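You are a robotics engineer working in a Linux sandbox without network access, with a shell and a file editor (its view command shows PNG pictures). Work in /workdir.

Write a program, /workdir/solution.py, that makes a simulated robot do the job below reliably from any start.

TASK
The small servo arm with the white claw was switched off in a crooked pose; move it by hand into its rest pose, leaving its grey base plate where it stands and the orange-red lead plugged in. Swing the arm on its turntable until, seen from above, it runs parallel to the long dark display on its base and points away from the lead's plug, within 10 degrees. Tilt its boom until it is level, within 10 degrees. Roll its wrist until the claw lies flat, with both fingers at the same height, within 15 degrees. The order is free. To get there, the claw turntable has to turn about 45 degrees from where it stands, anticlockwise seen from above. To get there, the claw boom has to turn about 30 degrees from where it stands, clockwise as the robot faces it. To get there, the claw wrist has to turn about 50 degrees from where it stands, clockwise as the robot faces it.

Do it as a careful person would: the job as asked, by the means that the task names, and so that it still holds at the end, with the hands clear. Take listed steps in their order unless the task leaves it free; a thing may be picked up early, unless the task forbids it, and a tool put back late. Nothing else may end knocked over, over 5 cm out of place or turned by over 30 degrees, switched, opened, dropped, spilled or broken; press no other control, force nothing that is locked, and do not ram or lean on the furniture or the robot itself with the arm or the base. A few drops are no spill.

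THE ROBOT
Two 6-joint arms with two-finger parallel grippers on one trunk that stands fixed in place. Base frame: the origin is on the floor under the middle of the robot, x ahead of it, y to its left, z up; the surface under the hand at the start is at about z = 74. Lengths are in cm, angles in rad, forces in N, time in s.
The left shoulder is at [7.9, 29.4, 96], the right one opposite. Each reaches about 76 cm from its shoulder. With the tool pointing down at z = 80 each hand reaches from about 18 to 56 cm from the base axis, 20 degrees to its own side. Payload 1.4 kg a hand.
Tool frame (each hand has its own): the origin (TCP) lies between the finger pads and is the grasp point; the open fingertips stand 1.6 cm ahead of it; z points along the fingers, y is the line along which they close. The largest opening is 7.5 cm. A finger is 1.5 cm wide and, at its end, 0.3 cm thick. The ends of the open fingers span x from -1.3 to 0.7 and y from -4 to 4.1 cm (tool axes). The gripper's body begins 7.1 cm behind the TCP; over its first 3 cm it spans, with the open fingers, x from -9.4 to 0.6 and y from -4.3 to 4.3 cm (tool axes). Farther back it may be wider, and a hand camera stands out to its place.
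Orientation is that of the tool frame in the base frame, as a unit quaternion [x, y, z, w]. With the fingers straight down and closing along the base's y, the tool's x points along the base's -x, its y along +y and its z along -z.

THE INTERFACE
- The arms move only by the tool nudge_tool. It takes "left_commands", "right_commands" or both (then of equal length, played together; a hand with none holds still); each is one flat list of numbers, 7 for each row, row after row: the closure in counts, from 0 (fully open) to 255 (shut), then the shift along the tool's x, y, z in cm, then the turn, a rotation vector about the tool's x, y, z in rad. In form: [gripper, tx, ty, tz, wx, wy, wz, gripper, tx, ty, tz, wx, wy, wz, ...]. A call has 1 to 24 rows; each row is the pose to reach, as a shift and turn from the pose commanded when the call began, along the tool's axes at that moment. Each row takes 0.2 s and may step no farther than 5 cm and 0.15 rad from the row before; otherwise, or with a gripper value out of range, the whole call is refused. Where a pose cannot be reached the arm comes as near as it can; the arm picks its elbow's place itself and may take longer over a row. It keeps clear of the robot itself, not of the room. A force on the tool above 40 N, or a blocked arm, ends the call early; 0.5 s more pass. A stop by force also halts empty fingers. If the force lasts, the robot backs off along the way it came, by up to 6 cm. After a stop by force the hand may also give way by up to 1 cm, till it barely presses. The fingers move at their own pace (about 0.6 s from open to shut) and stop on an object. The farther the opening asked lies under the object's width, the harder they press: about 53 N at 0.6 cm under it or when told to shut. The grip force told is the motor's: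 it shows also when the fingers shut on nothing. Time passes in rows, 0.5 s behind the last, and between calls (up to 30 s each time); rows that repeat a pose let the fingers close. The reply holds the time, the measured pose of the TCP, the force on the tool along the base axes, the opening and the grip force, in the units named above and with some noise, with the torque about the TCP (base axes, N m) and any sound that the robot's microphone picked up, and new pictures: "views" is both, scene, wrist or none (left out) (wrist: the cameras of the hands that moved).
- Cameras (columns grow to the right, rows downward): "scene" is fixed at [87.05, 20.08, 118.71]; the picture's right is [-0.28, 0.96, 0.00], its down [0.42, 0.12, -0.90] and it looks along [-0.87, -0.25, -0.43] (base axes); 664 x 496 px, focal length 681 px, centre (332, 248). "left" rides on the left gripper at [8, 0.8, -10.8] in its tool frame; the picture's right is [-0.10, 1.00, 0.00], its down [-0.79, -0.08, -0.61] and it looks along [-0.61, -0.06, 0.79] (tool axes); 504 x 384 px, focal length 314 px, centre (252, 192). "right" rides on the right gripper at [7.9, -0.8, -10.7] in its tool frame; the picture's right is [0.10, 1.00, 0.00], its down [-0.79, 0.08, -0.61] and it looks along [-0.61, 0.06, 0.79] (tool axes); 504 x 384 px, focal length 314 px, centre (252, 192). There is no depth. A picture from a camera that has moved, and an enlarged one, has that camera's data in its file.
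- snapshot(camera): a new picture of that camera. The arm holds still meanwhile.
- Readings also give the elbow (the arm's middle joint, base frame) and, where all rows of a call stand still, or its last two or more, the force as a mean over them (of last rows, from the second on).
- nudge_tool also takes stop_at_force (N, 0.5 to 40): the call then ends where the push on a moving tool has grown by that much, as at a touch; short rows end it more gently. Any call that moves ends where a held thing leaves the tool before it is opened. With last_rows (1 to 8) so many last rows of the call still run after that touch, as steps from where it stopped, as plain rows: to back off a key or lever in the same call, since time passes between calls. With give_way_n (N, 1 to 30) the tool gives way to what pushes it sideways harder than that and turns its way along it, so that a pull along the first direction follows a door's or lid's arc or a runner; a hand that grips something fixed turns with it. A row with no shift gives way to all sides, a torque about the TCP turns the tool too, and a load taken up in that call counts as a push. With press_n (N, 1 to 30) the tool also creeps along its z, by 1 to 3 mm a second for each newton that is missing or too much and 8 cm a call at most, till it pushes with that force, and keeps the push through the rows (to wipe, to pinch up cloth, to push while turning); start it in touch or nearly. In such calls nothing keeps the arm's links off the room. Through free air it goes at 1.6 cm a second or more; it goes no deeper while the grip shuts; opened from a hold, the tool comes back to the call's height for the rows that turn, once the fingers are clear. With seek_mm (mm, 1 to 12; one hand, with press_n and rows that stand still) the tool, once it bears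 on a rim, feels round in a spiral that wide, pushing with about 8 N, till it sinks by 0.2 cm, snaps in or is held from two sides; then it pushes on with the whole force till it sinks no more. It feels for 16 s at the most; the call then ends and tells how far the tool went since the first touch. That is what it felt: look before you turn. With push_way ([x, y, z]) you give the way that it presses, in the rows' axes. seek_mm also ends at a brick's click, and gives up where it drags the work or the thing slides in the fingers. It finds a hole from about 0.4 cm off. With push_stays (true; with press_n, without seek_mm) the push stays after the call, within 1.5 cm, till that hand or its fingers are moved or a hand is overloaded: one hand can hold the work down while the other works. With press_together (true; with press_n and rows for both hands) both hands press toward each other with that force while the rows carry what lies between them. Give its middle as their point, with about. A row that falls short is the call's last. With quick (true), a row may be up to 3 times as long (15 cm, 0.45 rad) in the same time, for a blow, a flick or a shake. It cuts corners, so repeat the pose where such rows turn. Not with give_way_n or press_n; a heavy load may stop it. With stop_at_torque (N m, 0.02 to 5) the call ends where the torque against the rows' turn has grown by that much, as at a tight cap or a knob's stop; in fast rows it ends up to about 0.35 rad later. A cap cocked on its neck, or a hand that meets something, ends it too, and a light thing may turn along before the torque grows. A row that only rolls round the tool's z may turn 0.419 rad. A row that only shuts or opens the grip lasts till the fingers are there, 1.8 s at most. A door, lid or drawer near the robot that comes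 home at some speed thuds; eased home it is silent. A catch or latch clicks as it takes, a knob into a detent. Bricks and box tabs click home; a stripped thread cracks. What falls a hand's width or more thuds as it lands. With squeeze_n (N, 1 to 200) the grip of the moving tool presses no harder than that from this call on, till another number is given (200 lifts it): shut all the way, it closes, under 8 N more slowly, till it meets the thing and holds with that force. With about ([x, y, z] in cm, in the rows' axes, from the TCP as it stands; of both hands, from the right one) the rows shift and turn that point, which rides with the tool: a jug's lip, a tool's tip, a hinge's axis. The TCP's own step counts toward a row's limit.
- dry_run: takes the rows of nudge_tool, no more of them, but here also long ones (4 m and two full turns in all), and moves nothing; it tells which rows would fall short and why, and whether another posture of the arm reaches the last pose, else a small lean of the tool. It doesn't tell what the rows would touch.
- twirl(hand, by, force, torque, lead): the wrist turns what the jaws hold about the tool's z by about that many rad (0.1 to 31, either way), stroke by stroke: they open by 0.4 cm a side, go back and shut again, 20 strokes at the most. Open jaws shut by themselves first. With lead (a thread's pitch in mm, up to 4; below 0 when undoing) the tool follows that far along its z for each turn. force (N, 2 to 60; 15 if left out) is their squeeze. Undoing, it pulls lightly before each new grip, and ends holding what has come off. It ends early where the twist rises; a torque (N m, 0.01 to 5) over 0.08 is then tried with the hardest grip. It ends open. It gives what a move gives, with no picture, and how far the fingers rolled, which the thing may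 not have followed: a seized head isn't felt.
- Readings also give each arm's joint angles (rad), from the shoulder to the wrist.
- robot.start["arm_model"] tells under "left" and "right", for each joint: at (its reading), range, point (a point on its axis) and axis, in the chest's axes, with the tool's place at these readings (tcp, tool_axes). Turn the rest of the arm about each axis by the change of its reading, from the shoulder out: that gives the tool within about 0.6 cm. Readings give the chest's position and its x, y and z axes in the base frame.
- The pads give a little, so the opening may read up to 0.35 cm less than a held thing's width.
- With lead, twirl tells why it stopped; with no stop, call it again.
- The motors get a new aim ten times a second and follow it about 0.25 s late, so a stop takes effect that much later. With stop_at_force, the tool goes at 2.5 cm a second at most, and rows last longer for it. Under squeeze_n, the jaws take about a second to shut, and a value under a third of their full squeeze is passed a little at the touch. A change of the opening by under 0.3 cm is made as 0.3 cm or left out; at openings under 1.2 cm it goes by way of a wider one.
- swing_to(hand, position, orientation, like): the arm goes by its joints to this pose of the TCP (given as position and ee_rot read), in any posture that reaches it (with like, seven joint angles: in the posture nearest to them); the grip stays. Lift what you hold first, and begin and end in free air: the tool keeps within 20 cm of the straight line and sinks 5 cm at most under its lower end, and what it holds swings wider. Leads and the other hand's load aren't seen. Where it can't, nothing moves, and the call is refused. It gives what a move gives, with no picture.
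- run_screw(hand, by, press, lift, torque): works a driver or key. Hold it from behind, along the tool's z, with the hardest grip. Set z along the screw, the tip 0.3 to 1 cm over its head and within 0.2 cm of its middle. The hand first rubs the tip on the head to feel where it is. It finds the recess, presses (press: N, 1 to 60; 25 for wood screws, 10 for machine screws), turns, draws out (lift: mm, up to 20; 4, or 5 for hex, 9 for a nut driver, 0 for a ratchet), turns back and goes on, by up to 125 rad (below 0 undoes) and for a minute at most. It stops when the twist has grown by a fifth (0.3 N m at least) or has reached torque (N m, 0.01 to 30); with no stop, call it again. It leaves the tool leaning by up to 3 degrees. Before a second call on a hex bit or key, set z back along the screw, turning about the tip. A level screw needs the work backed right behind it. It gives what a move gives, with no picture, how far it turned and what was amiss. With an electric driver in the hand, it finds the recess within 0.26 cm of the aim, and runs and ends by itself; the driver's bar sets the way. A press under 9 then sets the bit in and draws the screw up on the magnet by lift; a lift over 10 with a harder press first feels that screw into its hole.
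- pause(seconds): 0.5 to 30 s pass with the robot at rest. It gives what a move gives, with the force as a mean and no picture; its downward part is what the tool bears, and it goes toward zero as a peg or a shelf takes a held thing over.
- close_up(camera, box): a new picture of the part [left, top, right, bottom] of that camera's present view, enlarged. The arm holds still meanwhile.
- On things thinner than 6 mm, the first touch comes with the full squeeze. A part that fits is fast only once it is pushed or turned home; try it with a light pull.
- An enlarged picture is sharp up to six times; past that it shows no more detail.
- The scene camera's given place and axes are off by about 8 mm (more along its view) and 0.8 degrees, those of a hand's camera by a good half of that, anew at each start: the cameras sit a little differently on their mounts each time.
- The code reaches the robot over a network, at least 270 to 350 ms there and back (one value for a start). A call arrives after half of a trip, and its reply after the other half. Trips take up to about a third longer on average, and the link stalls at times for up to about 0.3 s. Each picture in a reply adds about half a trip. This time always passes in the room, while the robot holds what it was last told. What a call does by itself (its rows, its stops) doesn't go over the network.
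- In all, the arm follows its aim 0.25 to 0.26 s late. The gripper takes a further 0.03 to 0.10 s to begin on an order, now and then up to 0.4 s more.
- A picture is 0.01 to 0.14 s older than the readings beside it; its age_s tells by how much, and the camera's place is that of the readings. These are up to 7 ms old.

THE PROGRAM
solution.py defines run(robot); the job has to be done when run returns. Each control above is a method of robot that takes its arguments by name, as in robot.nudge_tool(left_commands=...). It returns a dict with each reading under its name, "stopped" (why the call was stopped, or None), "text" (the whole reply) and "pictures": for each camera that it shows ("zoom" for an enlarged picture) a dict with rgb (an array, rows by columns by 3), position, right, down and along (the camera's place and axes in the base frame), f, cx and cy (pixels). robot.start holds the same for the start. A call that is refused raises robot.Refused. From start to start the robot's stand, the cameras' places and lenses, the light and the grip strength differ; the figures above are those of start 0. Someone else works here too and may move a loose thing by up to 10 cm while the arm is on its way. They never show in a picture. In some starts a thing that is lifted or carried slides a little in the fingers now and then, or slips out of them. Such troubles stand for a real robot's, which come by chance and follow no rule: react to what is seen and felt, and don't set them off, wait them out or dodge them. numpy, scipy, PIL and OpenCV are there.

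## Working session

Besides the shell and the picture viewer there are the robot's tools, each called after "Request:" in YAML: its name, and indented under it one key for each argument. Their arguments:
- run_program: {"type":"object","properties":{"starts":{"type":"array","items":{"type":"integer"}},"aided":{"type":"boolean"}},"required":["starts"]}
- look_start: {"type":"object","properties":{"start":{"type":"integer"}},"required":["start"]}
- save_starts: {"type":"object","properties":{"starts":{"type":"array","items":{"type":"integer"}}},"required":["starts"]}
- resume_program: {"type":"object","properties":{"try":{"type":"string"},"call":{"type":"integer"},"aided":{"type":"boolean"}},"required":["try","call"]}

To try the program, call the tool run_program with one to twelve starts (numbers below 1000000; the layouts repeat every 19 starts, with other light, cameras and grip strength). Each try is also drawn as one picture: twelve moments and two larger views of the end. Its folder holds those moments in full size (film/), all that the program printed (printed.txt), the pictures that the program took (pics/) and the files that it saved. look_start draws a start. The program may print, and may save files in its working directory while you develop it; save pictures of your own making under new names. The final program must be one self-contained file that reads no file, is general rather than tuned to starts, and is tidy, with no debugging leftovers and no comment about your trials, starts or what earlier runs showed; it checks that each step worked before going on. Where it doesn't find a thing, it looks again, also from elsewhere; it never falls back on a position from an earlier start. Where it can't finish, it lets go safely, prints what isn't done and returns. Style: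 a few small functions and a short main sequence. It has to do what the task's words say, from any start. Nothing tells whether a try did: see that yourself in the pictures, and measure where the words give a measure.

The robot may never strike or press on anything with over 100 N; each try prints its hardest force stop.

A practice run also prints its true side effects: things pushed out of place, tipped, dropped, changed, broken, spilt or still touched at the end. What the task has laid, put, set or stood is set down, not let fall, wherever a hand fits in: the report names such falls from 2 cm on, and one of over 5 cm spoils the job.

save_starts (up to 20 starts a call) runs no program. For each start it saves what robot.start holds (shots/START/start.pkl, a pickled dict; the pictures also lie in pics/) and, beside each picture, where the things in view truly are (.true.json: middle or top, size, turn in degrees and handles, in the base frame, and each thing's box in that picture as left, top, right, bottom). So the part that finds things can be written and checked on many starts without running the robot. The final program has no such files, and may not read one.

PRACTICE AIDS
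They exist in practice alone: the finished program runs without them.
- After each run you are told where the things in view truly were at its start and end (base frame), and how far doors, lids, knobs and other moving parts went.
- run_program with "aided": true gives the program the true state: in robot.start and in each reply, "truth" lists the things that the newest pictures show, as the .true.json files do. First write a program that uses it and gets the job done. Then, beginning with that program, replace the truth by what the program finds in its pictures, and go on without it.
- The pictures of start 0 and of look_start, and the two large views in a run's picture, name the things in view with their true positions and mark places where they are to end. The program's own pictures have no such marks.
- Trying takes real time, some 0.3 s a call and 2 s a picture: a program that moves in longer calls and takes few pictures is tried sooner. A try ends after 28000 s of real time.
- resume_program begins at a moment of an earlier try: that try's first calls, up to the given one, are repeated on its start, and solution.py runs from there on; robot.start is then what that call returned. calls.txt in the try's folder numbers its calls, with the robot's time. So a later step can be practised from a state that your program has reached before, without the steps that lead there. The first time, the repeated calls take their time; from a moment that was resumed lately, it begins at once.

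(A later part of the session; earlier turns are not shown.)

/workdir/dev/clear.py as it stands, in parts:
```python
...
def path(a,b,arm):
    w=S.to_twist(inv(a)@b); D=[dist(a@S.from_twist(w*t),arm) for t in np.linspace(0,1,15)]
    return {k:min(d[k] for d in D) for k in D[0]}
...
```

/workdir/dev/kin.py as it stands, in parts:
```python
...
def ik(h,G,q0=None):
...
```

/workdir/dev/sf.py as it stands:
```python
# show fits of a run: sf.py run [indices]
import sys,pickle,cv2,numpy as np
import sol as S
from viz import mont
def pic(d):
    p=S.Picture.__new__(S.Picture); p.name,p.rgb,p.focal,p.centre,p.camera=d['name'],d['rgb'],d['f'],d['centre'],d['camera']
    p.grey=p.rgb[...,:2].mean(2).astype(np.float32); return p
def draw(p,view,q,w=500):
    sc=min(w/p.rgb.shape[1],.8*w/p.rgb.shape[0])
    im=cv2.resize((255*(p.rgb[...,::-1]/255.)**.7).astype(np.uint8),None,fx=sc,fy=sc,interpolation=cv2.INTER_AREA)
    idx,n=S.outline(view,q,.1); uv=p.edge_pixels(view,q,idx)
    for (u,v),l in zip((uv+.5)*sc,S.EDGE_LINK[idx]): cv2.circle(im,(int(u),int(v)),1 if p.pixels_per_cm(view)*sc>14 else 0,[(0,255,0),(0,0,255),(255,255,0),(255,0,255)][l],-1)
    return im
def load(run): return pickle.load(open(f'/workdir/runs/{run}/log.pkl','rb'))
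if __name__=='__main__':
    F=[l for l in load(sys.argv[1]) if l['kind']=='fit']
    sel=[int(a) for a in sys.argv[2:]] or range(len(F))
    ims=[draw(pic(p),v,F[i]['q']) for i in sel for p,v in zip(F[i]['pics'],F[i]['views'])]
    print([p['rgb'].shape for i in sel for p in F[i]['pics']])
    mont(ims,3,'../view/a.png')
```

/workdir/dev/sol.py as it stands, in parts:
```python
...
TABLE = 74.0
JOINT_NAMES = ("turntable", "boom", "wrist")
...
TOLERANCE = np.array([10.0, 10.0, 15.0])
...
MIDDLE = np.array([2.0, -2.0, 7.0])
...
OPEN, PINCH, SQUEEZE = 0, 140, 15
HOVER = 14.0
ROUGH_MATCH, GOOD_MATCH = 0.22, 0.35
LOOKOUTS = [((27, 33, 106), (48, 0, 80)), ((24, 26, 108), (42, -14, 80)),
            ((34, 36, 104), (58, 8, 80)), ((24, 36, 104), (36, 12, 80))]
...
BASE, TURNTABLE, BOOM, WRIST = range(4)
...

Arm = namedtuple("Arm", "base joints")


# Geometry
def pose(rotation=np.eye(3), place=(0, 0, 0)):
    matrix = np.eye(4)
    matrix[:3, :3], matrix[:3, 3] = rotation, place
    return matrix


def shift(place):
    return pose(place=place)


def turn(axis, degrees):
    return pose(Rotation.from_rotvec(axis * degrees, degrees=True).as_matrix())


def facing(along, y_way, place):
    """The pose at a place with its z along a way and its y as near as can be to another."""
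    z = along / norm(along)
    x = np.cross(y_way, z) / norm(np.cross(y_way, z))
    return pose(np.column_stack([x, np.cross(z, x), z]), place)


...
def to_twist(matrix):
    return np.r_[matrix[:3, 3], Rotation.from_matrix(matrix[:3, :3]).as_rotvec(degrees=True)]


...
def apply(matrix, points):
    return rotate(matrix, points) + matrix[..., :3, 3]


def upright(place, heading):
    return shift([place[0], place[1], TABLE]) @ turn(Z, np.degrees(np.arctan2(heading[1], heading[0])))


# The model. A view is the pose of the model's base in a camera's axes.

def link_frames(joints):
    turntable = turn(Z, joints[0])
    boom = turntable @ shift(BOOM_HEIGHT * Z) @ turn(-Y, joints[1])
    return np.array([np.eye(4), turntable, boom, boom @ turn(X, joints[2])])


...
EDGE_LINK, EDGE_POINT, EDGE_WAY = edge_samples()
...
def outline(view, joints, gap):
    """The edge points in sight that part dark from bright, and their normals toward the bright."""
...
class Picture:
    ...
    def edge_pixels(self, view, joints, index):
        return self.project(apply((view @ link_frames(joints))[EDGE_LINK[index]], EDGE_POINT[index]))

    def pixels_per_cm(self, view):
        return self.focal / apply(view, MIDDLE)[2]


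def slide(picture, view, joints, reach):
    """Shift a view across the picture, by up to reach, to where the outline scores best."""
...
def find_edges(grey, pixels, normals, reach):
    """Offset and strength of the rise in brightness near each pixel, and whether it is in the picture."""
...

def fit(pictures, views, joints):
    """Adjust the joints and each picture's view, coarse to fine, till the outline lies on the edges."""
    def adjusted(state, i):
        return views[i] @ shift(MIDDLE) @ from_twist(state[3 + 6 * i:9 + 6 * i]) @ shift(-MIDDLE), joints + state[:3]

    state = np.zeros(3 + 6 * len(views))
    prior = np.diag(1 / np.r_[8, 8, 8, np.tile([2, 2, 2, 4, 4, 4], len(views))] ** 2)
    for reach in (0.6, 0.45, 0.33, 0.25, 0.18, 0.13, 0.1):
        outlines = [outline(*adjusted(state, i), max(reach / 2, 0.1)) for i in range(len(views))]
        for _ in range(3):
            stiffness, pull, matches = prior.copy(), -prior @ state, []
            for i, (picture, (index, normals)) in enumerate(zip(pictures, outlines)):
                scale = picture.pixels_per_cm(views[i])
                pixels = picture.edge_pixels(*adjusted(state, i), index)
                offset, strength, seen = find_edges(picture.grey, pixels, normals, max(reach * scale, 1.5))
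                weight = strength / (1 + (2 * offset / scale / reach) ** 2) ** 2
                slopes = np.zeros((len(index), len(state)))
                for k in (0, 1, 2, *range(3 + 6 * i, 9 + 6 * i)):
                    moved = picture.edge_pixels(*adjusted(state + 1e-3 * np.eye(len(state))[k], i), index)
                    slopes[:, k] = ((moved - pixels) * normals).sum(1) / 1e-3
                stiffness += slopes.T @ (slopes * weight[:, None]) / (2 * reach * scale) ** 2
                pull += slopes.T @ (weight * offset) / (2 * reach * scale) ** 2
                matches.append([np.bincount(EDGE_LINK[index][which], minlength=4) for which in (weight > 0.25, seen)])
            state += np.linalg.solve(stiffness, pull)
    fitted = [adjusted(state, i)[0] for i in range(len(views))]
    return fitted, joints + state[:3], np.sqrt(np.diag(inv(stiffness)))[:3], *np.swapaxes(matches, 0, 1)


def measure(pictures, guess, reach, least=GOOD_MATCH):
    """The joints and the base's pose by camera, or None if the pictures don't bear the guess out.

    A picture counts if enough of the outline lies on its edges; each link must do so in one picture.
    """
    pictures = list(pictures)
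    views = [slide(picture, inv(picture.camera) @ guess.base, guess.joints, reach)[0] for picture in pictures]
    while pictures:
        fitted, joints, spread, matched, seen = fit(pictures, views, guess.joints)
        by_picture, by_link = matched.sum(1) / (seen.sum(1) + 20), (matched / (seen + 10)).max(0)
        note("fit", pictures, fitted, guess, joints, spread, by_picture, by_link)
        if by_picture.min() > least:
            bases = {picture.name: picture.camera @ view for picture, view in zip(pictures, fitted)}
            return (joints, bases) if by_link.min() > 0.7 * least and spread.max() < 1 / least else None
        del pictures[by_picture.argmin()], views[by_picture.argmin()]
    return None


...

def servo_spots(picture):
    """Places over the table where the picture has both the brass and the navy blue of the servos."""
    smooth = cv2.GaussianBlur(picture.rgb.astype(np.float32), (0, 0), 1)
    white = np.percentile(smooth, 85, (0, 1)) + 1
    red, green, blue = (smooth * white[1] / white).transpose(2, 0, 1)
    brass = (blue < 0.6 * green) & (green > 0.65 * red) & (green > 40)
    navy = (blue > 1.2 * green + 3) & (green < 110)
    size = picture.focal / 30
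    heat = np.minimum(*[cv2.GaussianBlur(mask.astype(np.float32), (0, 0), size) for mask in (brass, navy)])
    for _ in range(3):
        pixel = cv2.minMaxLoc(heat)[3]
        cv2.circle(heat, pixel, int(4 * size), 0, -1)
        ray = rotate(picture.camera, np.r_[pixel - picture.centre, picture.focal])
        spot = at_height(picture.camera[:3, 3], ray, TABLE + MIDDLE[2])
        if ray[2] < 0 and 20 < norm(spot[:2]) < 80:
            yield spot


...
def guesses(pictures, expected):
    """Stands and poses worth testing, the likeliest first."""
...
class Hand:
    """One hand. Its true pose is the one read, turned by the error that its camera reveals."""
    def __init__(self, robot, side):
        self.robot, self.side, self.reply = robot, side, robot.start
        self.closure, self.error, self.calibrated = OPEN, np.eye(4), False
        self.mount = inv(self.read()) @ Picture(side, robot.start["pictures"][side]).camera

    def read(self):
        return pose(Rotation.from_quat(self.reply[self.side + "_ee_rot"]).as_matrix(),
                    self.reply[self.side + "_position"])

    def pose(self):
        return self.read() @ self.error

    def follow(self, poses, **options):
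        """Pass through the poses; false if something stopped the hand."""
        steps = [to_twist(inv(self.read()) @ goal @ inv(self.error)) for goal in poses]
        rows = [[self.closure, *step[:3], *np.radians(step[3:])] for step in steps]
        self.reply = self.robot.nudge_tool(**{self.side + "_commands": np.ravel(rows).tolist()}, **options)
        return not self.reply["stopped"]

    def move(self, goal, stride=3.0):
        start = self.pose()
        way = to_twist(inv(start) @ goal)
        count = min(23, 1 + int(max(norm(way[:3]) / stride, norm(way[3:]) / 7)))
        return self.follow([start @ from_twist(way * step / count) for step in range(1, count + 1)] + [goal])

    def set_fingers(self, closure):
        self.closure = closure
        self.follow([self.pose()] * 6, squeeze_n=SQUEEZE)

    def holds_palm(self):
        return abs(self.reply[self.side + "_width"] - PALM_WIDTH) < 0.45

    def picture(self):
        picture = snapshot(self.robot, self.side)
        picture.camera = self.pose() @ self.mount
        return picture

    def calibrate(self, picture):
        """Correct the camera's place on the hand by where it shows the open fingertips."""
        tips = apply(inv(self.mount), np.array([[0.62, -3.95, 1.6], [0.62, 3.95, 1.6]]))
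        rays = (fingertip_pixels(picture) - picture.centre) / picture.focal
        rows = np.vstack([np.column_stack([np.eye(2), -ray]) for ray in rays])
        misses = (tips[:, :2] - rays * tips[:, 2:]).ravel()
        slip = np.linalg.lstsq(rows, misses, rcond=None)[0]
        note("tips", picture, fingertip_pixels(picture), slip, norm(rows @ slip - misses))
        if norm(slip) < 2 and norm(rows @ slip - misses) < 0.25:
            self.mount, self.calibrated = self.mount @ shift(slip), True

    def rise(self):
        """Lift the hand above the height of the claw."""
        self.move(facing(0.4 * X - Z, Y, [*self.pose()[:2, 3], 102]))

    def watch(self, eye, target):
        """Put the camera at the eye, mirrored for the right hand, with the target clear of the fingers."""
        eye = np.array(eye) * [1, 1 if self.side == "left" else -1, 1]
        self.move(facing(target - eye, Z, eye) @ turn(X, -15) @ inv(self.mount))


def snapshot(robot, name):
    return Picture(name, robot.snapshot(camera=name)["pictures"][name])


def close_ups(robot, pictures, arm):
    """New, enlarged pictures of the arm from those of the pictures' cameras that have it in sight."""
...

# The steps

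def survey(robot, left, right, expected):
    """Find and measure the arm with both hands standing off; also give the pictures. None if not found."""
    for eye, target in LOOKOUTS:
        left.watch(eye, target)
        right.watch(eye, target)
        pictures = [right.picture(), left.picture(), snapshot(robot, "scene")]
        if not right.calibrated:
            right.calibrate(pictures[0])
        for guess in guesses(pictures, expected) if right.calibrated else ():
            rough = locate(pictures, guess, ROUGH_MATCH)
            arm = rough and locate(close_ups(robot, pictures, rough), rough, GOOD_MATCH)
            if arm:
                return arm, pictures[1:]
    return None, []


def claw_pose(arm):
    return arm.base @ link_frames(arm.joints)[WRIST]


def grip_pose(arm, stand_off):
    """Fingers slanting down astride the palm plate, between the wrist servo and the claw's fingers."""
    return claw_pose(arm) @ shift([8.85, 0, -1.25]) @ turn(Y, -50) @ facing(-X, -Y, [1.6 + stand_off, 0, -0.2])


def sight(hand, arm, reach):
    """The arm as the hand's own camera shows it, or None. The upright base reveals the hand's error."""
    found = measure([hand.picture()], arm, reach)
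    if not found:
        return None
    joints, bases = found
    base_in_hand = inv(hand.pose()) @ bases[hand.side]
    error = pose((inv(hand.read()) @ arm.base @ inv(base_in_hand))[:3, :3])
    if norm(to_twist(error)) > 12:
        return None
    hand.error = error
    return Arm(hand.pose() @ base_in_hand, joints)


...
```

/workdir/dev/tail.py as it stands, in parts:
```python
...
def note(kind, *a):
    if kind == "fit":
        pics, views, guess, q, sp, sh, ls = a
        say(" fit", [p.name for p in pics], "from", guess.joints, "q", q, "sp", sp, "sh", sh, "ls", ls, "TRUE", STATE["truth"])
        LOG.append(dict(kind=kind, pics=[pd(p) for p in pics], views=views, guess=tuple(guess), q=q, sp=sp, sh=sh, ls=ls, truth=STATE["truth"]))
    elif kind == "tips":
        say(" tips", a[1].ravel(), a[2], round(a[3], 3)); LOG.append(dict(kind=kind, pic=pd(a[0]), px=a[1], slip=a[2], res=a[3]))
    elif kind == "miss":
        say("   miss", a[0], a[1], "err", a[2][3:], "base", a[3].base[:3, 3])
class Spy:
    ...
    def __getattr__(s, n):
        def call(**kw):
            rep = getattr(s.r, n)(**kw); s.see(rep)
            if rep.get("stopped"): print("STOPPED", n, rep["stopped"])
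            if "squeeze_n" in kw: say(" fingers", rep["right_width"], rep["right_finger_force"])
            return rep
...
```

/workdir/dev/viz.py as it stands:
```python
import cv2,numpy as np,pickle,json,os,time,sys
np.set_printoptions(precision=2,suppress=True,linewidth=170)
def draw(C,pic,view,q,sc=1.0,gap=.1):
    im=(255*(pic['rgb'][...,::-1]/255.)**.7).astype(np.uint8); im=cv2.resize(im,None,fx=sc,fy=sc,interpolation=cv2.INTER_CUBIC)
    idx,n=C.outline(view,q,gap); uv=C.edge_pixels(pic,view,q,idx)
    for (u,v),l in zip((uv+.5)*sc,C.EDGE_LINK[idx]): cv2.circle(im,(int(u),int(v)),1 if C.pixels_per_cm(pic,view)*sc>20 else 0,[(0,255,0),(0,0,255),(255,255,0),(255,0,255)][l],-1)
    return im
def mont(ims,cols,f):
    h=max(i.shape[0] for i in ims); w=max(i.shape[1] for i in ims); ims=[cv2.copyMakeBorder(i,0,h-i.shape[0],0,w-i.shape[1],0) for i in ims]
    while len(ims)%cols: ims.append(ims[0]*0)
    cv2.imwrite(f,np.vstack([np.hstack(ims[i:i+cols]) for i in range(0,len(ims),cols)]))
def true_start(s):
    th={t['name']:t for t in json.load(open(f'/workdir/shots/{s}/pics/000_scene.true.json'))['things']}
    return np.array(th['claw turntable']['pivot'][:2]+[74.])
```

```bash
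cd /workdir/dev; python - <<'EOF'
s=open('sol.py').read()
a=s.index('def measure('); b=s.index('def servo_spots')
s=s[:a]+'''def measure(pictures, guess, reach, play, least):
    """Fit the model near a guess, leaving out pictures where under the least share of it matches."""
    pictures = list(pictures)
    views = [slide(picture, inv(picture.camera) @ guess.base, guess.joints, reach)[0] for picture in pictures]
    while pictures:
        fitted, joints, spread, matched, seen = fit(pictures, views, guess.joints, play)
        by_picture, by_link = matched.sum(1) / (seen.sum(1) + 20), (matched / (seen + 10)).max(0)
        note("fit", pictures, fitted, guess, joints, spread, by_picture, by_link)
        if by_picture.min() > least:
            bases = [picture.camera @ view for picture, view in zip(pictures, fitted)]
            base = np.average(bases, 0, [8 if picture.name == "scene" else 1 for picture in pictures])
            return Finding(facing(base[:3, 2], base[:3, 1], base[:3, 3]), joints, spread, by_link)
        del pictures[by_picture.argmin()], views[by_picture.argmin()]
    return None


'''+s[b:]
s=s.replace('def fit(pictures, views, joints):','def fit(pictures, views, joints, play):').replace('np.r_[8, 8, 8, np.tile','np.r_[play, play, play, np.tile')
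s=s.replace('ROUGH_MATCH, GOOD_MATCH = 0.22, 0.35\n','')
s=s.replace('Arm = namedtuple("Arm", "base joints")\n','Arm = namedtuple("Arm", "base joints")\nFinding = namedtuple("Finding", "base joints spread link_match")\n')
a=s.index('def upright('); b=s.index('# The model. A view')
s=s[:a]+'''def upright(base):
    return facing(Z, base[:3, 1], [*base[:2, 3], TABLE])


'''+s[b:]
a=s.index('# The steps')
s=s[:a]+'''# The steps

def survey(robot, left, right, expected):
    """Find and measure the arm with both hands standing off; None if it can't be made out."""
    for eye, target in LOOKOUTS:
        right.watch(eye, target)
        left.watch(eye, target)
        pictures = [right.picture(), left.picture(), snapshot(robot, "scene")]
        if not (right.calibrated or right.calibrate(pictures[0])):
            continue
        for guess in guesses(pictures, expected):
            rough = measure(pictures, guess, reach=7, play=8, least=0.22)
            fine = rough and measure(close_ups(robot, pictures, rough), rough, reach=7, play=8, least=0.38)
            if fine and fine.link_match.min() > 0.3 and fine.spread.max() < 2.5:
                return Arm(upright(fine.base), fine.joints)
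    return None


def claw_pose(base, joints):
    return base @ link_frames(joints)[WRIST]


def grip_pose(arm, stand_off):
    """Fingers slanting down astride the palm plate, between the wrist servo and the claw's fingers."""
    return claw_pose(*arm) @ shift([8.85, 0, -1.25]) @ turn(Y, -50) @ facing(-X, -Y, [1.6 + stand_off, 0, -0.2])


def sight(hand, arm, reach):
    """The arm as the hand's own camera shows it, or None. The base's known axes reveal the hand's error."""
    found = measure([hand.picture()], arm, reach, play=1.5, least=0.3)
    if not found or found.link_match[WRIST] < 0.25:
        return None
    base_in_hand = inv(hand.pose()) @ found.base
    error = pose((inv(hand.read()) @ arm.base @ inv(base_in_hand))[:3, :3])
    if norm(to_twist(error)) > 15:
        return None
    hand.error = error
    return Arm(hand.pose() @ base_in_hand, found.joints)


def approach(hand, arm):
    """Bring the open fingers round the palm plate, looking after each step. None if that fails."""
    surveyed = arm.joints
    for stand_off in (HOVER, 8, 4, 1.5, 0, 0, 0):
        moved = hand.move(grip_pose(arm, stand_off), 3.0 if stand_off == HOVER else 1.0)
        arm = moved and sight(hand, Arm(arm.base, surveyed), 2 + stand_off / 3)
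        if not arm:
            break
        miss = to_twist(inv(grip_pose(arm, stand_off)) @ hand.pose())
        note("miss", stand_off, miss, to_twist(hand.error), arm)
        if norm(miss[:3]) > 1.5 + stand_off / 3:
            break
        if stand_off == 0 and np.all(abs(miss) < [0.3, 0.5, 0.4, 4, 4, 4]):
            return arm
    return None


def lead_to_rest(robot, left, right, arm):
    """Pinch the palm plate and lead it along the arm's own joints to rest, correcting by sight."""
    base, joints = arm
    right.set_fingers(PINCH)
    for _ in range(3):
        hold = inv(claw_pose(base, joints)) @ right.pose()
        shares = np.linspace(1, 0, min(23, 4 + int(abs(joints).max() / 2)))
        if not (right.holds_palm() and right.follow([claw_pose(base, joints * share) @ hold for share in shares])):
            break
        arm = Arm(base, np.zeros(3))
        left.watch(LOOKOUTS[0][0], apply(base, MIDDLE))
        pictures = close_ups(robot, [left.picture(), snapshot(robot, "scene")], arm) + [right.picture()]
        found = measure(pictures, arm, reach=6, play=8, least=0.35)
        if not found or found.spread.max() > 2.5 or np.all(abs(found.joints) < TOLERANCE / 4):
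            break
        joints = found.joints
    return arm


def withdraw(hand):
    """Open the fingers and draw them straight back, clear of the claw."""
    if hand.closure != OPEN:
        hand.set_fingers(OPEN)
    room = min(HOVER, max(0.0, (101 - hand.pose()[2, 3]) / max(-hand.pose()[2, 2], 0.3)))
    hand.move(hand.pose() @ shift(-room * Z), 1.5)


def report(arm):
    if not arm:
        print("Not done: the servo arm could not be made out, so its pose is not confirmed.")
        return
    for name, angle, tolerance in zip(JOINT_NAMES, arm.joints, TOLERANCE):
        print(f"{'Done' if abs(angle) < tolerance else 'Not done'}: the {name} is {abs(angle):.1f} degrees from rest.")


def run(robot):
    left, right = Hand(robot, "left"), Hand(robot, "right")
    left.rise()
    right.rise()
    arm = survey(robot, left, right, None)
    for _ in range(5):
        if not arm or np.all(abs(arm.joints) < TOLERANCE / 2):
            break
        left.make_room()
        reached = approach(right, arm)
        if reached:
            arm = lead_to_rest(robot, left, right, reached)
        withdraw(right)
        arm = survey(robot, left, right, arm)
    report(arm)
'''
s=s.replace('''            self.mount, self.calibrated = self.mount @ shift(slip), True
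''','''            self.mount, self.calibrated = self.mount @ shift(slip), True
        return self.calibrated
''')
s=s.replace('''    def watch(self''','''    def make_room(self):
        """Go aside, out of the other hand's way."""
        self.move(facing(0.4 * X - Z, Y, [28, 46 * self.outward, 101]))

    def watch(self''')
s=s.replace('''[1, 1 if self.side == "left" else -1, 1]''','[1, self.outward, 1]')
s=s.replace('''        self.closure, self.error''','''        self.outward = 1 if side == "left" else -1
        self.closure, self.error''')
s=s.replace('LOOKOUTS = [((27, 33, 106)','LOOKOUTS = [((26, 35, 106)')
open('sol.py','w').write(s)
t=open('tail.py').read()
t=t.replace('''            if "squeeze_n" in kw''','''            for l in rep["text"].split("\\n"):
                if "out of reach" in l or "sound" in l or "short" in l: print("  !!", l)
            if "squeeze_n" in kw''').replace('guess=tuple(guess)','guess=tuple(guess[:2])')
open('tail.py','w').write(t)
EOF
cat > t_false.py <<'EOF'
from sf import *
import glob,os
np.set_printoptions(precision=2,suppress=True,linewidth=170)
S.note=lambda *a:None
import kin as K
print('room',K.ik('left',S.facing(.4*S.X-S.Z,S.Y,[28,46,101]))[1:])
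rng=np.random.default_rng(0)
# single-picture looks with tight joints
for l in load('010_start0'):
    if l['kind']=='fit' and len(l['pics'])==1:
        f=S.measure([pic(l['pics'][0])],S.Arm(l['guess'][0],np.array(l['truth'][:3])),6,1.5,.0)
        print('sight',l['truth'][:3],f.joints,f.link_match,S.to_twist(np.linalg.inv(l['guess'][0])@f.base))
sets=[]
for r in sorted(glob.glob('../runs/010_*')):
    F=[l for l in load(os.path.basename(r)) if l['kind']=='fit' and len(l['pics'])==3 and l['pics'][0]['f']>400]
    sets+=[F[0],F[-1]]
res=[]
for l in sets:
    P=[pic(p) for p in l['pics']]; q=np.array(l['truth'][:3]); base=S.shift([*l['truth'][4][:2],74])@S.turn(S.Z,-90)
    for k in range(14):
        dq=rng.uniform(-1,1,3)*[25,20,30]*(1 if k>4 else .5); d=rng.uniform(-1,1,3)*[3,3,12]
        f=S.measure(P,S.Arm(base@S.shift([d[0],d[1],0])@S.turn(S.Z,d[2]),q+dq),7,8,.38)
        ok=bool(f and f.link_match.min()>.3 and f.spread.max()<2.5)
        bad=f and abs(f.joints-q).max()>4
        res.append((k>4,ok,bool(bad)))
        if f and bad: print('ACCEPTED' if ok else 'refused',dq,'err',f.joints-q,f.link_match,f.spread)
res=np.array(res); print('near ok',res[~res[:,0],1].mean(),'far ok',res[res[:,0],1].mean(),'false',(res[:,1]&res[:,2]).sum(),len(res))
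EOF
OMP_NUM_THREADS=1 python t_false.py
```

```text
room (np.float64(1.6834266668541326e-14), np.float64(0.3884310563253184))
sight [-45.0, 29.9, 50.0] [-44.99  29.51  50.12] [0.5  0.64 0.53 0.48] [-1.01 -0.36 -0.17 -0.91  4.16 -2.29]
sight [-45.0, 29.9, 50.0] [-45.05  29.99  49.97] [0.44 0.41 0.49 0.53] [-0.06  0.32  0.17  0.85  0.59 -0.32]
sight [-45.0, 29.9, 50.0] [-44.99  30.08  49.94] [0.28 0.59 0.65 0.51] [-0.18  0.2  -0.04  0.2   0.41  0.34]
sight [-45.0, 29.9, 50.0] [-44.97  29.88  49.97] [0.44 0.64 0.25 0.51] [-0.13  0.06  0.17 -0.04  0.16 -0.1 ]
sight [-45.0, 29.9, 50.0] [-44.72  30.41  50.06] [0.22 0.73 0.66 0.48] [ 0.04 -0.01 -0.04 -0.17 -0.54  0.66]
sight [-45.0, 29.9, 50.0] [-44.9   29.68  50.05] [0.46 0.5  0.47 0.45] [ 0.41 -0.73 -0.71 -1.3  -1.28 -0.86]
sight [-45.0, 29.9, 50.0] [-44.96  29.76  50.13] [0.51 0.41 0.43 0.54] [ 0.24  0.28  0.1   0.35  0.06 -0.16]
sight [-45.0, 29.9, 50.0] [-44.78  30.02  49.87] [0.45 0.53 0.74 0.48] [-0.06  0.14  0.09  0.93  0.37  0.31]
sight [-45.0, 29.9, 50.0] [-44.76  30.16  49.98] [0.45 0.45 0.33 0.46] [-0.08  0.03  0.07  0.08  0.52  0.39]
sight [-45.0, 29.9, 50.0] [-44.67  30.13  50.09] [0.14 0.71 0.62 0.5 ] [ 0.05  0.03 -0.06 -0.27 -0.49  1.18]
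sight [-3.2, -5.9, -5.4] [-3.21 -5.85 -5.44] [0.26 0.25 0.15 0.12] [-0.3   0.45  1.09  0.78  1.67 -0.69]
sight [-3.2, -5.9, -5.4] [-3.11 -6.16 -5.47] [0.24 0.37 0.27 0.08] [-0.55  0.67  0.93  2.12  0.91  1.27]
sight [-3.2, -5.9, -5.4] [-3.18 -5.82 -5.37] [0.17 0.25 0.25 0.07] [-0.35  0.58  1.06  1.93  0.85  0.16]
refused [  3.42  -4.6  -13.77] err [ -1.23  -0.71 -12.74] [0.46 0.74 0.57 0.15] [1.12 1.12 7.06]
refused [ 8.94 -9.33  6.89] err [ 1.65 -1.71  6.3 ] [0.54 0.7  0.55 0.46] [1.17 1.01 5.89]
refused [ -5.01  -1.55 -14.15] err [-1.95  0.05 -6.49] [0.56 0.73 0.59 0.29] [0.74 0.67 2.56]
refused [ 2.88 -2.33 14.92] err [-1.04 -1.04 13.63] [0.41 0.73 0.62 0.24] [1.11 0.9  6.44]
refused [  9.42  -4.44 -21.89] err [  3.81  -0.48 -19.8 ] [0.42 0.56 0.76 0.12] [1.13 0.89 4.62]
refused [-0.71 15.58 26.04] err [-1.37 11.29 25.2 ] [0.64 0.55 0.18 0.03] [1.44 1.8  6.54]
refused [ -4.77 -12.06 -24.55] err [ -2.73  -2.04 -24.3 ] [0.42 0.72 0.6  0.12] [0.85 0.74 2.99]
refused [-8.78  9.45 11.7 ] err [-3.88  3.69 11.74] [0.54 0.58 0.4  0.02] [1.74 1.65 7.82]
refused [12.9   0.51 25.75] err [ 8.55 -0.68 25.53] [0.29 0.54 0.6  0.07] [2.07 1.04 3.43]
refused [-7.78 -2.79 27.96] err [-7.83 -5.18 27.84] [0.64 0.38 0.19 0.08] [1.52 1.97 6.74]
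refused [ 19.41 -10.97 -22.53] err [ 17.43 -10.89 -23.04] [0.64 0.32 0.18 0.07] [1.26 1.71 6.53]
refused [ 15.49   2.42 -12.69] err [ 16.37   0.75 -12.71] [0.66 0.36 0.1  0.05] [1.18 1.89 6.12]
refused [ 22.19 -14.93  21.89] err [ 20.   -15.56  22.85] [0.61 0.3  0.14 0.17] [1.25 1.92 5.12]
ACCEPTED [  9.02  -5.06 -10.76] err [ 5.36 -0.75 -5.  ] [0.37 0.51 0.6  0.55] [0.94 0.6  2.43]
refused [ 0.59 -8.22 14.46] err [ 2.16 -6.58 14.83] [0.64 0.15 0.16 0.16] [1.87 2.13 3.48]
refused [ 3.88  4.09 27.75] err [-1.08  0.25 27.94] [0.57 0.66 0.73 0.27] [0.86 0.63 5.06]
refused [-16.14  -4.48 -26.23] err [-16.1   -8.99 -26.92] [0.77 0.16 0.22 0.02] [1.84 1.68 6.52]
refused [18.68 -1.11 24.76] err [ 8.54 -3.49 24.15] [0.26 0.54 0.57 0.06] [1.71 1.12 7.69]
refused [ 8.69 -7.28 12.65] err [ 3.49 -3.04 10.33] [0.37 0.64 0.31 0.17] [1.9  1.47 5.28]
refused [-20.36   3.15 -18.17] err [-13.91   2.59 -14.47] [0.16 0.61 0.67 0.33] [1.58 0.89 2.86]
refused [  7.76  16.55 -26.08] err [  8.83  16.64 -26.93] [0.79 0.35 0.06 0.06] [2.02 2.15 6.18]
refused [12.35  5.62 -0.43] err [ 8.48 -2.49 -0.32] [0.26 0.59 0.7  0.62] [0.93 0.76 1.14]
refused [  3.53 -16.25  -6.52] err [  2.64 -11.32  -6.4 ] [0.7  0.57 0.27 0.29] [0.65 0.99 4.48]
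refused [ -3.81   3.45 -22.64] err [ -3.95   1.63 -22.29] [0.38 0.75 0.55 0.22] [0.84 0.88 3.31]
refused [ 1.61 12.53 29.82] err [ 0.21 10.02 29.81] [0.7  0.8  0.27 0.02] [1.01 1.68 7.28]
refused [  9.81  -6.88 -19.48] err [  2.97  -1.28 -19.19] [0.69 0.68 0.57 0.15] [0.66 0.75 2.48]
refused [ 7.23  1.14 -8.33] err [ 2.83 -0.   -6.89] [0.79 0.51 0.41 0.23] [1.02 0.78 1.86]
refused [-2.65  9.84 12.71] err [-1.7   8.42 11.61] [0.57 0.63 0.22 0.06] [1.04 0.98 5.19]
refused [-9.09 -3.75  6.48] err [-1.22  0.88  6.82] [0.53 0.55 0.69 0.47] [1.12 0.84 5.18]
refused [  4.   -12.36  28.53] err [  3.68 -10.62  28.95] [0.51 0.44 0.14 0.  ] [2.12 2.43 6.74]
refused [-13.38   9.95   8.62] err [-2.36  1.87  7.29] [0.54 0.54 0.59 0.44] [1.22 0.96 4.75]
refused [  0.99  -2.93 -27.56] err [  3.36  -1.36 -28.64] [0.35 0.49 0.63 0.18] [1.51 1.01 5.4 ]
refused [16.85 10.3  11.48] err [13.12 10.27 11.42] [0.8  0.26 0.06 0.06] [2.27 2.55 4.42]
refused [-16.34   3.46  27.5 ] err [-5.67  1.52 26.86] [0.52 0.44 0.26 0.23] [1.26 0.94 3.82]
refused [24.17 13.48 16.69] err [25.66 12.87 16.7 ] [0.83 0.06 0.11 0.01] [2.41 2.1  7.74]
refused [  4.3    5.21 -11.71] err [ 0.69 -0.58 -4.38] [0.59 0.71 0.78 0.3 ] [0.9  0.59 2.51]
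refused [10.58 13.76 10.67] err [14.   15.35 10.67] [0.68 0.36 0.08 0.02] [1.38 2.47 7.8 ]
refused [  0.3   12.62 -16.98] err [  1.44   9.7  -16.8 ] [0.66 0.64 0.25 0.08] [1.62 1.83 6.77]
refused [-21.63  10.93  19.27] err [-14.66   9.66  18.83] [0.62 0.19 0.32 0.07] [1.47 1.48 5.7 ]
refused [2.29 4.49 6.65] err [-7.81 -0.39  0.95] [0.3  0.72 0.6  0.56] [2.45 0.7  1.34]
refused [ -3.6   13.72 -25.12] err [ -2.06   3.48 -25.99] [0.57 0.66 0.53 0.12] [2.05 1.71 4.99]
refused [2.6  0.3  9.98] err [-6.55  1.81  4.77] [0.15 0.61 0.76 0.55] [1.51 0.84 3.62]
refused [-8.92 -9.73 -1.98] err [-10.59 -10.43  -4.67] [0.73 0.25 0.25 0.07] [1.27 1.42 3.39]
refused [ 5.43 -0.31 14.99] err [ 2.4  -0.57 10.56] [0.74 0.79 0.68 0.47] [0.82 0.55 3.14]
refused [18.42 -7.36  0.48] err [ 7.72 -1.7   0.57] [0.21 0.65 0.71 0.53] [1.25 0.67 2.4 ]
refused [ -6.27  -1.07 -17.01] err [ -0.     0.76 -14.29] [0.61 0.7  0.71 0.29] [0.84 0.64 5.19]
ACCEPTED [-10.41  -3.54  12.83] err [-1.29  0.36 11.38] [0.72 0.72 0.7  0.52] [0.71 0.51 1.9 ]
ACCEPTED [ -9.62   3.38 -14.8 ] err [-0.56  0.97 -8.87] [0.63 0.67 0.66 0.38] [0.84 0.67 2.29]
ACCEPTED [-17.81   9.96  10.12] err [-6.3   4.08  5.25] [0.76 0.41 0.64 0.67] [0.91 0.64 2.1 ]
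refused [-11.31  17.52 -28.49] err [ -7.56  17.59 -27.75] [0.73 0.22 0.18 0.15] [2.08 1.6  3.65]
refused [  1.31  -1.42 -16.65] err [  0.7    0.74 -10.43] [0.63 0.77 0.67 0.31] [0.85 0.62 3.04]
refused [15.32 -1.96 22.61] err [ 5.53 -1.45 20.99] [0.51 0.65 0.7  0.21] [0.97 0.64 2.49]
refused [ -5.95 -10.26 -12.34] err [ -0.93  -4.89 -14.15] [0.55 0.77 0.37 0.2 ] [0.92 0.91 4.22]
refused [-8.66 -5.49 -1.39] err [-6.51 -3.77 -1.83] [0.78 0.31 0.25 0.03] [1.73 2.05 7.35]
refused [ 6.4  -1.29 14.48] err [10.   -0.39 10.65] [0.15 0.58 0.68 0.35] [1.35 0.81 2.82]
refused [10.91 -4.06 -0.06] err [ 7.47 -2.17 -0.42] [0.23 0.47 0.61 0.42] [1.65 0.94 3.46]
refused [ 3.08  3.89 21.51] err [-0.52 -0.13 20.03] [0.58 0.61 0.74 0.19] [0.8  0.67 2.54]
refused [22.82  8.66 24.73] err [18.59  5.61 26.64] [0.68 0.17 0.1  0.1 ] [1.85 2.12 4.15]
refused [11.54  2.64 28.69] err [ 3.23 -0.34 28.14] [0.52 0.53 0.54 0.06] [1.3  0.99 6.52]
refused [-15.87  11.28 -13.7 ] err [-17.3   10.87 -13.47] [0.69 0.13 0.15 0.12] [1.64 1.23 3.02]
refused [-12.64  10.9   15.44] err [-7.73  2.78 15.85] [0.26 0.23 0.62 0.38] [1.63 1.03 4.8 ]
refused [-0.75 -3.48  7.03] err [ 0.69 -0.    7.51] [0.52 0.63 0.68 0.37] [1.17 0.92 6.27]
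refused [-3.66 -9.76 12.9 ] err [ 0.95 -9.15 13.89] [0.62 0.58 0.16 0.09] [1.41 1.18 6.22]
refused [-20.82   6.32  13.  ] err [-10.27   4.86  12.19] [0.6  0.26 0.43 0.14] [1.67 1.22 6.6 ]
refused [-4.72 14.77 -3.7 ] err [-1.91 12.06 -4.21] [0.8  0.58 0.22 0.21] [1.04 0.94 2.26]
refused [-12.38  12.94   8.65] err [-11.59   8.96  10.41] [0.54 0.16 0.22 0.37] [2.01 1.47 4.35]
refused [ 6.68 -3.47 10.7 ] err [ 3.52 -1.71  7.39] [0.41 0.58 0.59 0.57] [1.48 0.99 5.75]
refused [ 3.22 -4.97 -8.71] err [ 3.73 -1.   -4.21] [0.41 0.54 0.59 0.44] [1.43 0.93 4.56]
refused [  2.56 -13.05  -6.83] err [ 0.28 -4.44 -7.08] [0.5  0.75 0.35 0.1 ] [1.2  1.1  6.58]
refused [20.45 -8.15 -4.26] err [12.62 -7.81 -3.75] [0.63 0.27 0.16 0.24] [2.26 1.8  4.19]
refused [  4.97 -18.87  -9.61] err [  4.17 -13.45  -9.55] [0.62 0.51 0.15 0.03] [1.66 1.74 7.39]
refused [-10.51  -7.88  10.66] err [-1.03 -1.36  9.92] [0.68 0.68 0.74 0.31] [0.76 0.7  2.6 ]
refused [ 9.24 -5.31 24.65] err [ 9.66 -2.34 20.32] [0.11 0.59 0.68 0.12] [2.13 1.27 5.01]
refused [-10.46  11.61 -13.51] err [ -5.4    7.04 -13.76] [0.62 0.6  0.25 0.01] [2.21 2.57 7.47]
near ok 0.38333333333333336 far ok 0.06481481481481481 false 4 168
```

```bash
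cd /workdir/dev; cat > t_cap.py <<'EOF'
from sf import *
import glob,os,time
from multiprocessing import Pool
np.set_printoptions(precision=2,suppress=True,linewidth=170)
src=open('sol.py').read()
sets=[]
for r in sorted(glob.glob('../runs/010_*')+glob.glob('../runs/009_*')):
    F=[l for l in load(os.path.basename(r)) if l['kind']=='fit' and len(l['pics'])==3 and l['pics'][0]['f']>400]
    sets+=[F[0],F[-1]]
def trial(v):
    s=src
    for a,b in v: 
        assert a in s,a
        s=s.replace(a,b)
    M={}; exec(s,M); M['note']=lambda *a:None
    rng=np.random.default_rng(0); res=[]; t=time.time(); E=[]
    for l in sets:
        P=[pic(p) for p in l['pics']]; q=np.array(l['truth'][:3]); base=S.shift([*l['truth'][4][:2],74])@S.turn(S.Z,-90)
        for k in range(8):
            dq=rng.uniform(-1,1,3)*[25,20,30]*(1 if k>3 else .5); d=rng.uniform(-1,1,3)*[3,3,7]
            f=M['measure'](P,S.Arm(base@S.shift([d[0],d[1],0])@S.turn(S.Z,d[2]),q+dq),7,8,.38)
            ok=bool(f and f.link_match.min()>.3 and f.spread.max()<2.5)
            bad=f and abs(f.joints-q).max()>4
            res.append((k>3,ok,bool(bad)))
            if ok and not bad: E.append(f.joints-q)
    res=np.array(res); print([b for a,b in v],'\n   near %.2f far %.2f false %d  t %.2f'%(res[~res[:,0],1].mean(),res[res[:,0],1].mean(),(res[:,1]&res[:,2]).sum(),(time.time()-t)/len(res)),np.std(E,0),flush=True)
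if __name__=='__main__':
    R='(0.6, 0.45, 0.33, 0.25, 0.18, 0.13, 0.1)'; W='(2 * reach * scale) ** 2'; I='for _ in range(3):\n            stiff'
    V=[[(W,'(0.2 * scale) ** 2')],
       [(W,'(0.2 * scale) ** 2'),(R,'(1.2, 0.9, 0.7, 0.55, 0.42, 0.33, 0.25, 0.18, 0.13, 0.1)')],
       [(W,'(0.2 * scale) ** 2'),(R,'np.geomspace(1.0, 0.1, 14)')],
       [(W,'(0.2 * scale) ** 2'),(R,'np.geomspace(1.0, 0.1, 14)'),('(2 * offset / scale / reach)','(offset / scale / reach)')],
       [(W,'(0.2 * scale) ** 2'),(R,'np.geomspace(1.6, 0.1, 14)'),('max(reach / 2, 0.1)','np.clip(reach / 2, 0.1, 0.3)')],
       [(W,'(0.5 * reach**.5 * scale) ** 2'),(R,'np.geomspace(1.0, 0.1, 14)'),('max(reach / 2, 0.1)','np.clip(reach / 2, 0.1, 0.3)')],
       ]
    Pool(2).map(trial,V,1)
EOF
OMP_NUM_THREADS=1 python t_cap.py
```

```text
['(0.2 * scale) ** 2'] 
   near 0.66 far 0.14 false 2  t 0.30 [1.03 0.4  1.31]
['(0.2 * scale) ** 2', '(1.2, 0.9, 0.7, 0.55, 0.42, 0.33, 0.25, 0.18, 0.13, 0.1)'] 
   near 0.98 far 0.46 false 5  t 0.39 [0.99 0.53 1.3 ]
['(0.2 * scale) ** 2', 'np.geomspace(1.0, 0.1, 14)', '(offset / scale / reach)'] 
   near 1.00 far 0.89 false 7  t 0.46 [0.73 0.45 1.05]
['(0.2 * scale) ** 2', 'np.geomspace(1.0, 0.1, 14)'] 
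   near 0.96 far 0.43 false 2  t 0.57 [0.92 0.51 1.24]
['(0.2 * scale) ** 2', 'np.geomspace(1.6, 0.1, 14)', 'np.clip(reach / 2, 0.1, 0.3)'] 
   near 1.00 far 0.59 false 1  t 0.57 [0.99 0.53 1.39]
['(0.5 * reach**.5 * scale) ** 2', 'np.geomspace(1.0, 0.1, 14)', 'np.clip(reach / 2, 0.1, 0.3)'] 
   near 1.00 far 0.50 false 8  t 0.56 [0.76 0.43 1.14]
```

```bash
cd /workdir/dev; python - <<'EOF'
s=open('sol.py').read()
a=s.index('    for reach in (0.6, 0.45'); b=s.index('    fitted = [adjusted')
s=s[:a]+'''    for reach in np.geomspace(widest, 0.1, 14):
        outlines = [outline(*adjusted(state, i), np.clip(reach / 2, 0.1, 0.3)) for i in range(len(views))]
        for _ in range(3):
            stiffness, pull, matches = prior.copy(), -prior @ state, []
            for i, (picture, (index, normals)) in enumerate(zip(pictures, outlines)):
                scale = picture.pixels_per_cm(views[i])
                pixels = picture.edge_pixels(*adjusted(state, i), index)
                offset, strength, seen = find_edges(picture.grey, pixels, normals, max(reach * scale, 1.5))
                weight = strength / (1 + (offset / scale / reach) ** 2) ** 2 / (0.25 * scale) ** 2
                slopes = np.zeros((len(index), len(state)))
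                for k in (0, 1, 2, *range(3 + 6 * i, 9 + 6 * i)):
                    moved = picture.edge_pixels(*adjusted(state + 1e-3 * np.eye(len(state))[k], i), index)
                    slopes[:, k] = ((moved - pixels) * normals).sum(1) / 1e-3
                stiffness += slopes.T @ (slopes * weight[:, None])
                pull += slopes.T @ (weight * offset)
                matched = (strength > 0.4) & (abs(offset) < max(0.06 * scale, 0.6))
                matches.append([np.bincount(EDGE_LINK[index][which], minlength=4) for which in (matched, seen)])
            state += np.linalg.solve(stiffness, pull)
'''.replace('widest','1.2')+s[b:]
open('sol.py','w').write(s)
t=open('t_cap.py').read()
t=t[:t.index("    R='(0.6")]+'''    R='np.geomspace(1.2, 0.1, 14)'
    V=[[],[(R,'np.geomspace(1.6, 0.1, 16)')],[(R,'np.geomspace(0.8, 0.1, 14)')],[('(offset / scale / reach)','(0.7*offset / scale / reach)')]]
    Pool(2).map(trial,V,1)
'''
t=t.replace("if ok and not bad: E.append(f.joints-q)","if ok and not bad: E.append(np.r_[f.joints-q,f.link_match.min(),f.spread.max()])\n            if ok and bad: print('    F',q,f.joints-q,f.link_match,f.spread)").replace("np.std(E,0),","np.std(E,0)[:3],np.percentile(np.array(E)[:,3:],[0,5,50,95,100],0).T,")
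open('t_cap.py','w').write(t)
EOF
OMP_NUM_THREADS=1 python t_cap.py
```

```text
    F [-45.   29.9  50. ] [0.3  0.27 4.21] [0.71 0.79 0.76 0.62] [0.68 0.51 2.38]
    F [-45.   29.9  50. ] [-1.4   0.62 10.07] [0.82 0.78 0.81 0.64] [0.75 0.55 2.22]
    F [-45.   29.9  50. ] [0.05 0.04 5.88] [0.79 0.8  0.86 0.69] [0.75 0.55 2.37]
    F [-0.3 -0.2 -1.4] [ 3.16 -2.82  4.48] [0.75 0.59 0.77 0.31] [0.83 1.07 1.81]
[] 
   near 0.98 far 0.80 false 4  t 0.53 [0.77 0.4  1.04] [[0.51 0.56 0.65 0.71 0.73]
 [0.92 0.93 1.42 2.19 2.46]]
    F [-45.   29.9  50. ] [0.31 0.28 4.48] [0.71 0.79 0.76 0.59] [0.68 0.51 2.46]
    F [-45.   29.9  50. ] [-1.39  0.65  9.81] [0.82 0.78 0.81 0.65] [0.75 0.55 2.23]
['np.geomspace(1.6, 0.1, 16)'] 
   near 0.96 far 0.80 false 2  t 0.60 [0.75 0.46 0.98] [[0.45 0.54 0.65 0.71 0.73]
 [0.92 0.93 1.31 2.15 2.47]]
    F [-45.   29.9  50. ] [0.32 0.27 4.49] [0.71 0.79 0.76 0.59] [0.68 0.51 2.46]
    F [-45.   29.9  50. ] [-0.89  0.81  5.8 ] [0.77 0.78 0.84 0.7 ] [0.71 0.52 1.99]
['np.geomspace(0.8, 0.1, 14)'] 
   near 0.98 far 0.61 false 2  t 0.52 [0.75 0.41 1.12] [[0.51 0.56 0.64 0.7  0.74]
 [0.92 0.93 1.48 2.25 2.46]]
    F [-45.   29.9  50. ] [ 0.34 -0.29  7.09] [0.65 0.77 0.65 0.43] [0.71 0.51 2.31]
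    F [-45.   29.9  50. ] [-0.1   0.2   4.06] [0.73 0.79 0.78 0.65] [0.69 0.51 2.47]
    F [-45.   29.9  50. ] [-0.74  0.49  4.1 ] [0.7  0.81 0.77 0.67] [0.71 0.51 2.21]
    F [-45.   29.9  50. ] [ 0.01 -0.54  7.85] [0.79 0.79 0.79 0.48] [0.76 0.55 2.28]
    F [-45.   29.9  50. ] [-0.36  0.81  5.18] [0.77 0.77 0.79 0.64] [0.68 0.51 2.2 ]
    F [-45.   29.9  50. ] [-1.43  0.87  7.58] [0.79 0.76 0.8  0.68] [0.72 0.51 1.82]
    F [-45.   29.9  50. ] [-0.84  0.66  4.17] [0.69 0.82 0.86 0.75] [0.81 0.56 2.45]
['(0.7*offset / scale / reach)'] 
   near 1.00 far 0.88 false 7  t 0.51 [0.64 0.36 1.03] [[0.49 0.53 0.65 0.71 0.74]
 [0.86 0.87 1.24 2.27 2.47]]
```

```bash
cd /workdir/dev; cat > t_sight.py <<'EOF'
from sf import *
import glob,os
np.set_printoptions(precision=2,suppress=True,linewidth=170)
S.note=lambda *a:None
ims=[]
for r in ('010_start0','010_start9','010_start14'):
  for l in load(r):
    if l['kind']=='fit' and len(l['pics'])==1 and l['pics'][0]['name']=='right':
        p=pic(l['pics'][0]); q=np.array(l['truth'][:3])
        f=S.measure([p],S.Arm(l['guess'][0],q),5,3,.0)
        print(r,q,f.joints-q,f.link_match,S.to_twist(np.linalg.inv(l['guess'][0])@f.base))
        if abs(q[0])<20: ims.append(draw(p,np.linalg.inv(p.camera)@f.base,f.joints,1000)[:420,250:750])
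mont(ims,3,'../view/a.png')
EOF
OMP_NUM_THREADS=1 python t_sight.py
```

```text
010_start0 [-45.   29.9  50. ] [ 0.24 -0.37  0.38] [0.65 0.72 0.58 0.68] [-1.02 -0.37 -0.16 -0.89  4.21 -2.49]
010_start0 [-45.   29.9  50. ] [ 0.08  0.16 -0.01] [0.62 0.47 0.54 0.61] [-0.08  0.31  0.16  0.86  0.73 -0.37]
010_start0 [-45.   29.9  50. ] [-0.3   0.14  0.05] [0.4  0.6  0.73 0.58] [-0.16  0.14 -0.03  0.    0.35  0.5 ]
010_start0 [-45.   29.9  50. ] [0.94 0.75 0.5 ] [0.53 0.64 0.65 0.55] [-0.14  0.06  0.05  0.13  0.38 -1.14]
010_start0 [-45.   29.9  50. ] [1.02 1.2  0.4 ] [0.32 0.76 0.67 0.53] [-0.04 -0.01 -0.03  0.01  0.11 -0.26]
010_start0 [-45.   29.9  50. ] [ 0.31 -0.19  0.36] [0.64 0.65 0.59 0.65] [ 0.42 -0.76 -0.69 -1.27 -1.26 -1.08]
010_start0 [-45.   29.9  50. ] [ 0.23 -0.33  0.12] [0.64 0.51 0.57 0.57] [ 0.25  0.27  0.11  0.36 -0.   -0.2 ]
010_start0 [-45.   29.9  50. ] [ 0.58  0.03 -0.25] [0.51 0.61 0.74 0.47] [-0.02  0.11  0.09  0.81  0.14 -0.17]
010_start0 [-45.   29.9  50. ] [1.1  0.63 0.34] [0.57 0.63 0.68 0.55] [-0.09  0.01  0.02  0.01  0.71 -0.63]
010_start0 [-45.   29.9  50. ] [1.1  0.82 0.34] [0.3  0.74 0.67 0.54] [-0.04  0.06 -0.07 -0.05  0.04  0.29]
010_start0 [-3.2 -5.9 -5.4] [ 0.42 -0.89  0.82] [0.48 0.34 0.66 0.64] [-0.3   0.88  0.95  4.19  0.42  1.96]
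010_start0 [-3.2 -5.9 -5.4] [ 0.67 -0.36  0.55] [0.44 0.19 0.63 0.57] [-0.32  0.87  0.84  4.01  0.57  1.9 ]
010_start0 [-3.2 -5.9 -5.4] [-0.09 -0.65  0.2 ] [0.39 0.26 0.57 0.57] [-0.35  0.91  0.96  4.43  0.5   2.36]
010_start9 [-45.   29.9  50. ] [-0.43 -0.1   0.38] [0.61 0.71 0.7  0.66] [-2.78 -0.53  1.58  2.2   1.77 -1.05]
010_start9 [-45.   29.9  50. ] [-0.47  0.36  0.19] [0.55 0.54 0.54 0.62] [ 0.29  0.2   0.17  0.54 -0.9  -2.44]
010_start9 [-45.   29.9  50. ] [-0.05  0.44  0.05] [0.48 0.63 0.77 0.52] [ 0.16  0.07 -0.    0.12 -0.9  -1.79]
010_start9 [-45.   29.9  50. ] [0.36 0.95 0.59] [0.57 0.67 0.7  0.48] [ 0.08 -0.08  0.02 -0.25 -0.29 -1.45]
010_start9 [-45.   29.9  50. ] [0.53 1.25 0.49] [0.31 0.76 0.68 0.49] [ 0.03  0.01 -0.01 -0.32 -0.11 -1.04]
010_start9 [-45.   29.9  50. ] [-0.19 -0.07  0.48] [0.67 0.54 0.8  0.64] [-2.19 -2.05  0.51 -1.33 -0.76  0.95]
010_start9 [-45.   29.9  50. ] [-0.33  0.4   0.24] [0.51 0.58 0.56 0.57] [ 0.28  0.13  0.07  0.1  -1.05 -1.68]
010_start9 [-45.   29.9  50. ] [-0.79  0.69  0.18] [0.54 0.62 0.74 0.49] [ 0.14  0.14  0.02  0.11 -0.9  -1.05]
010_start9 [-45.   29.9  50. ] [0.26 0.81 0.63] [0.57 0.67 0.67 0.45] [ 0.07 -0.07  0.07 -0.24 -0.48 -1.65]
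010_start9 [-45.   29.9  50. ] [-0.14  0.78  0.38] [0.25 0.76 0.7  0.57] [ 0.13  0.03 -0.03 -0.1  -0.59 -0.26]
010_start14 [-45.   29.9  50. ] [ 0.41 -0.08  0.03] [0.66 0.55 0.64 0.73] [ 1.07  0.3  -0.31 -0.87 -0.86 -1.45]
010_start14 [-45.   29.9  50. ] [-0.07 -0.09  0.19] [0.61 0.49 0.74 0.56] [ 0.4  -0.02 -0.01  0.1  -0.15  0.42]
010_start14 [-45.   29.9  50. ] [-0.42  0.51  0.11] [0.58 0.62 0.76 0.49] [ 0.01 -0.05  0.07  0.27  0.46  0.38]
010_start14 [-45.   29.9  50. ] [0.5  0.72 0.65] [0.4  0.52 0.71 0.53] [-0.02 -0.06  0.   -0.24  0.01 -1.52]
010_start14 [-45.   29.9  50. ] [ 0.45 -0.21  0.23] [0.62 0.58 0.67 0.69] [ 0.87  0.44 -0.24 -0.72 -0.72  0.02]
010_start14 [-45.   29.9  50. ] [-0.08 -0.1   0.21] [0.59 0.51 0.65 0.59] [ 0.35 -0.07 -0.01  0.1  -0.04  0.44]
010_start14 [-45.   29.9  50. ] [ 0.11  0.28 -0.05] [0.51 0.64 0.77 0.47] [-0.03 -0.05  0.04  0.39  0.01  0.27]
010_start14 [-45.   29.9  50. ] [0.79 0.6  0.55] [0.36 0.61 0.73 0.54] [-0.06 -0.03  0.02 -0.12  0.38 -1.13]
010_start14 [-45.   29.9  50. ] [0.97 1.18 0.52] [0.31 0.72 0.72 0.46] [-0.01  0.06 -0.01  0.26  0.32 -0.04]
```

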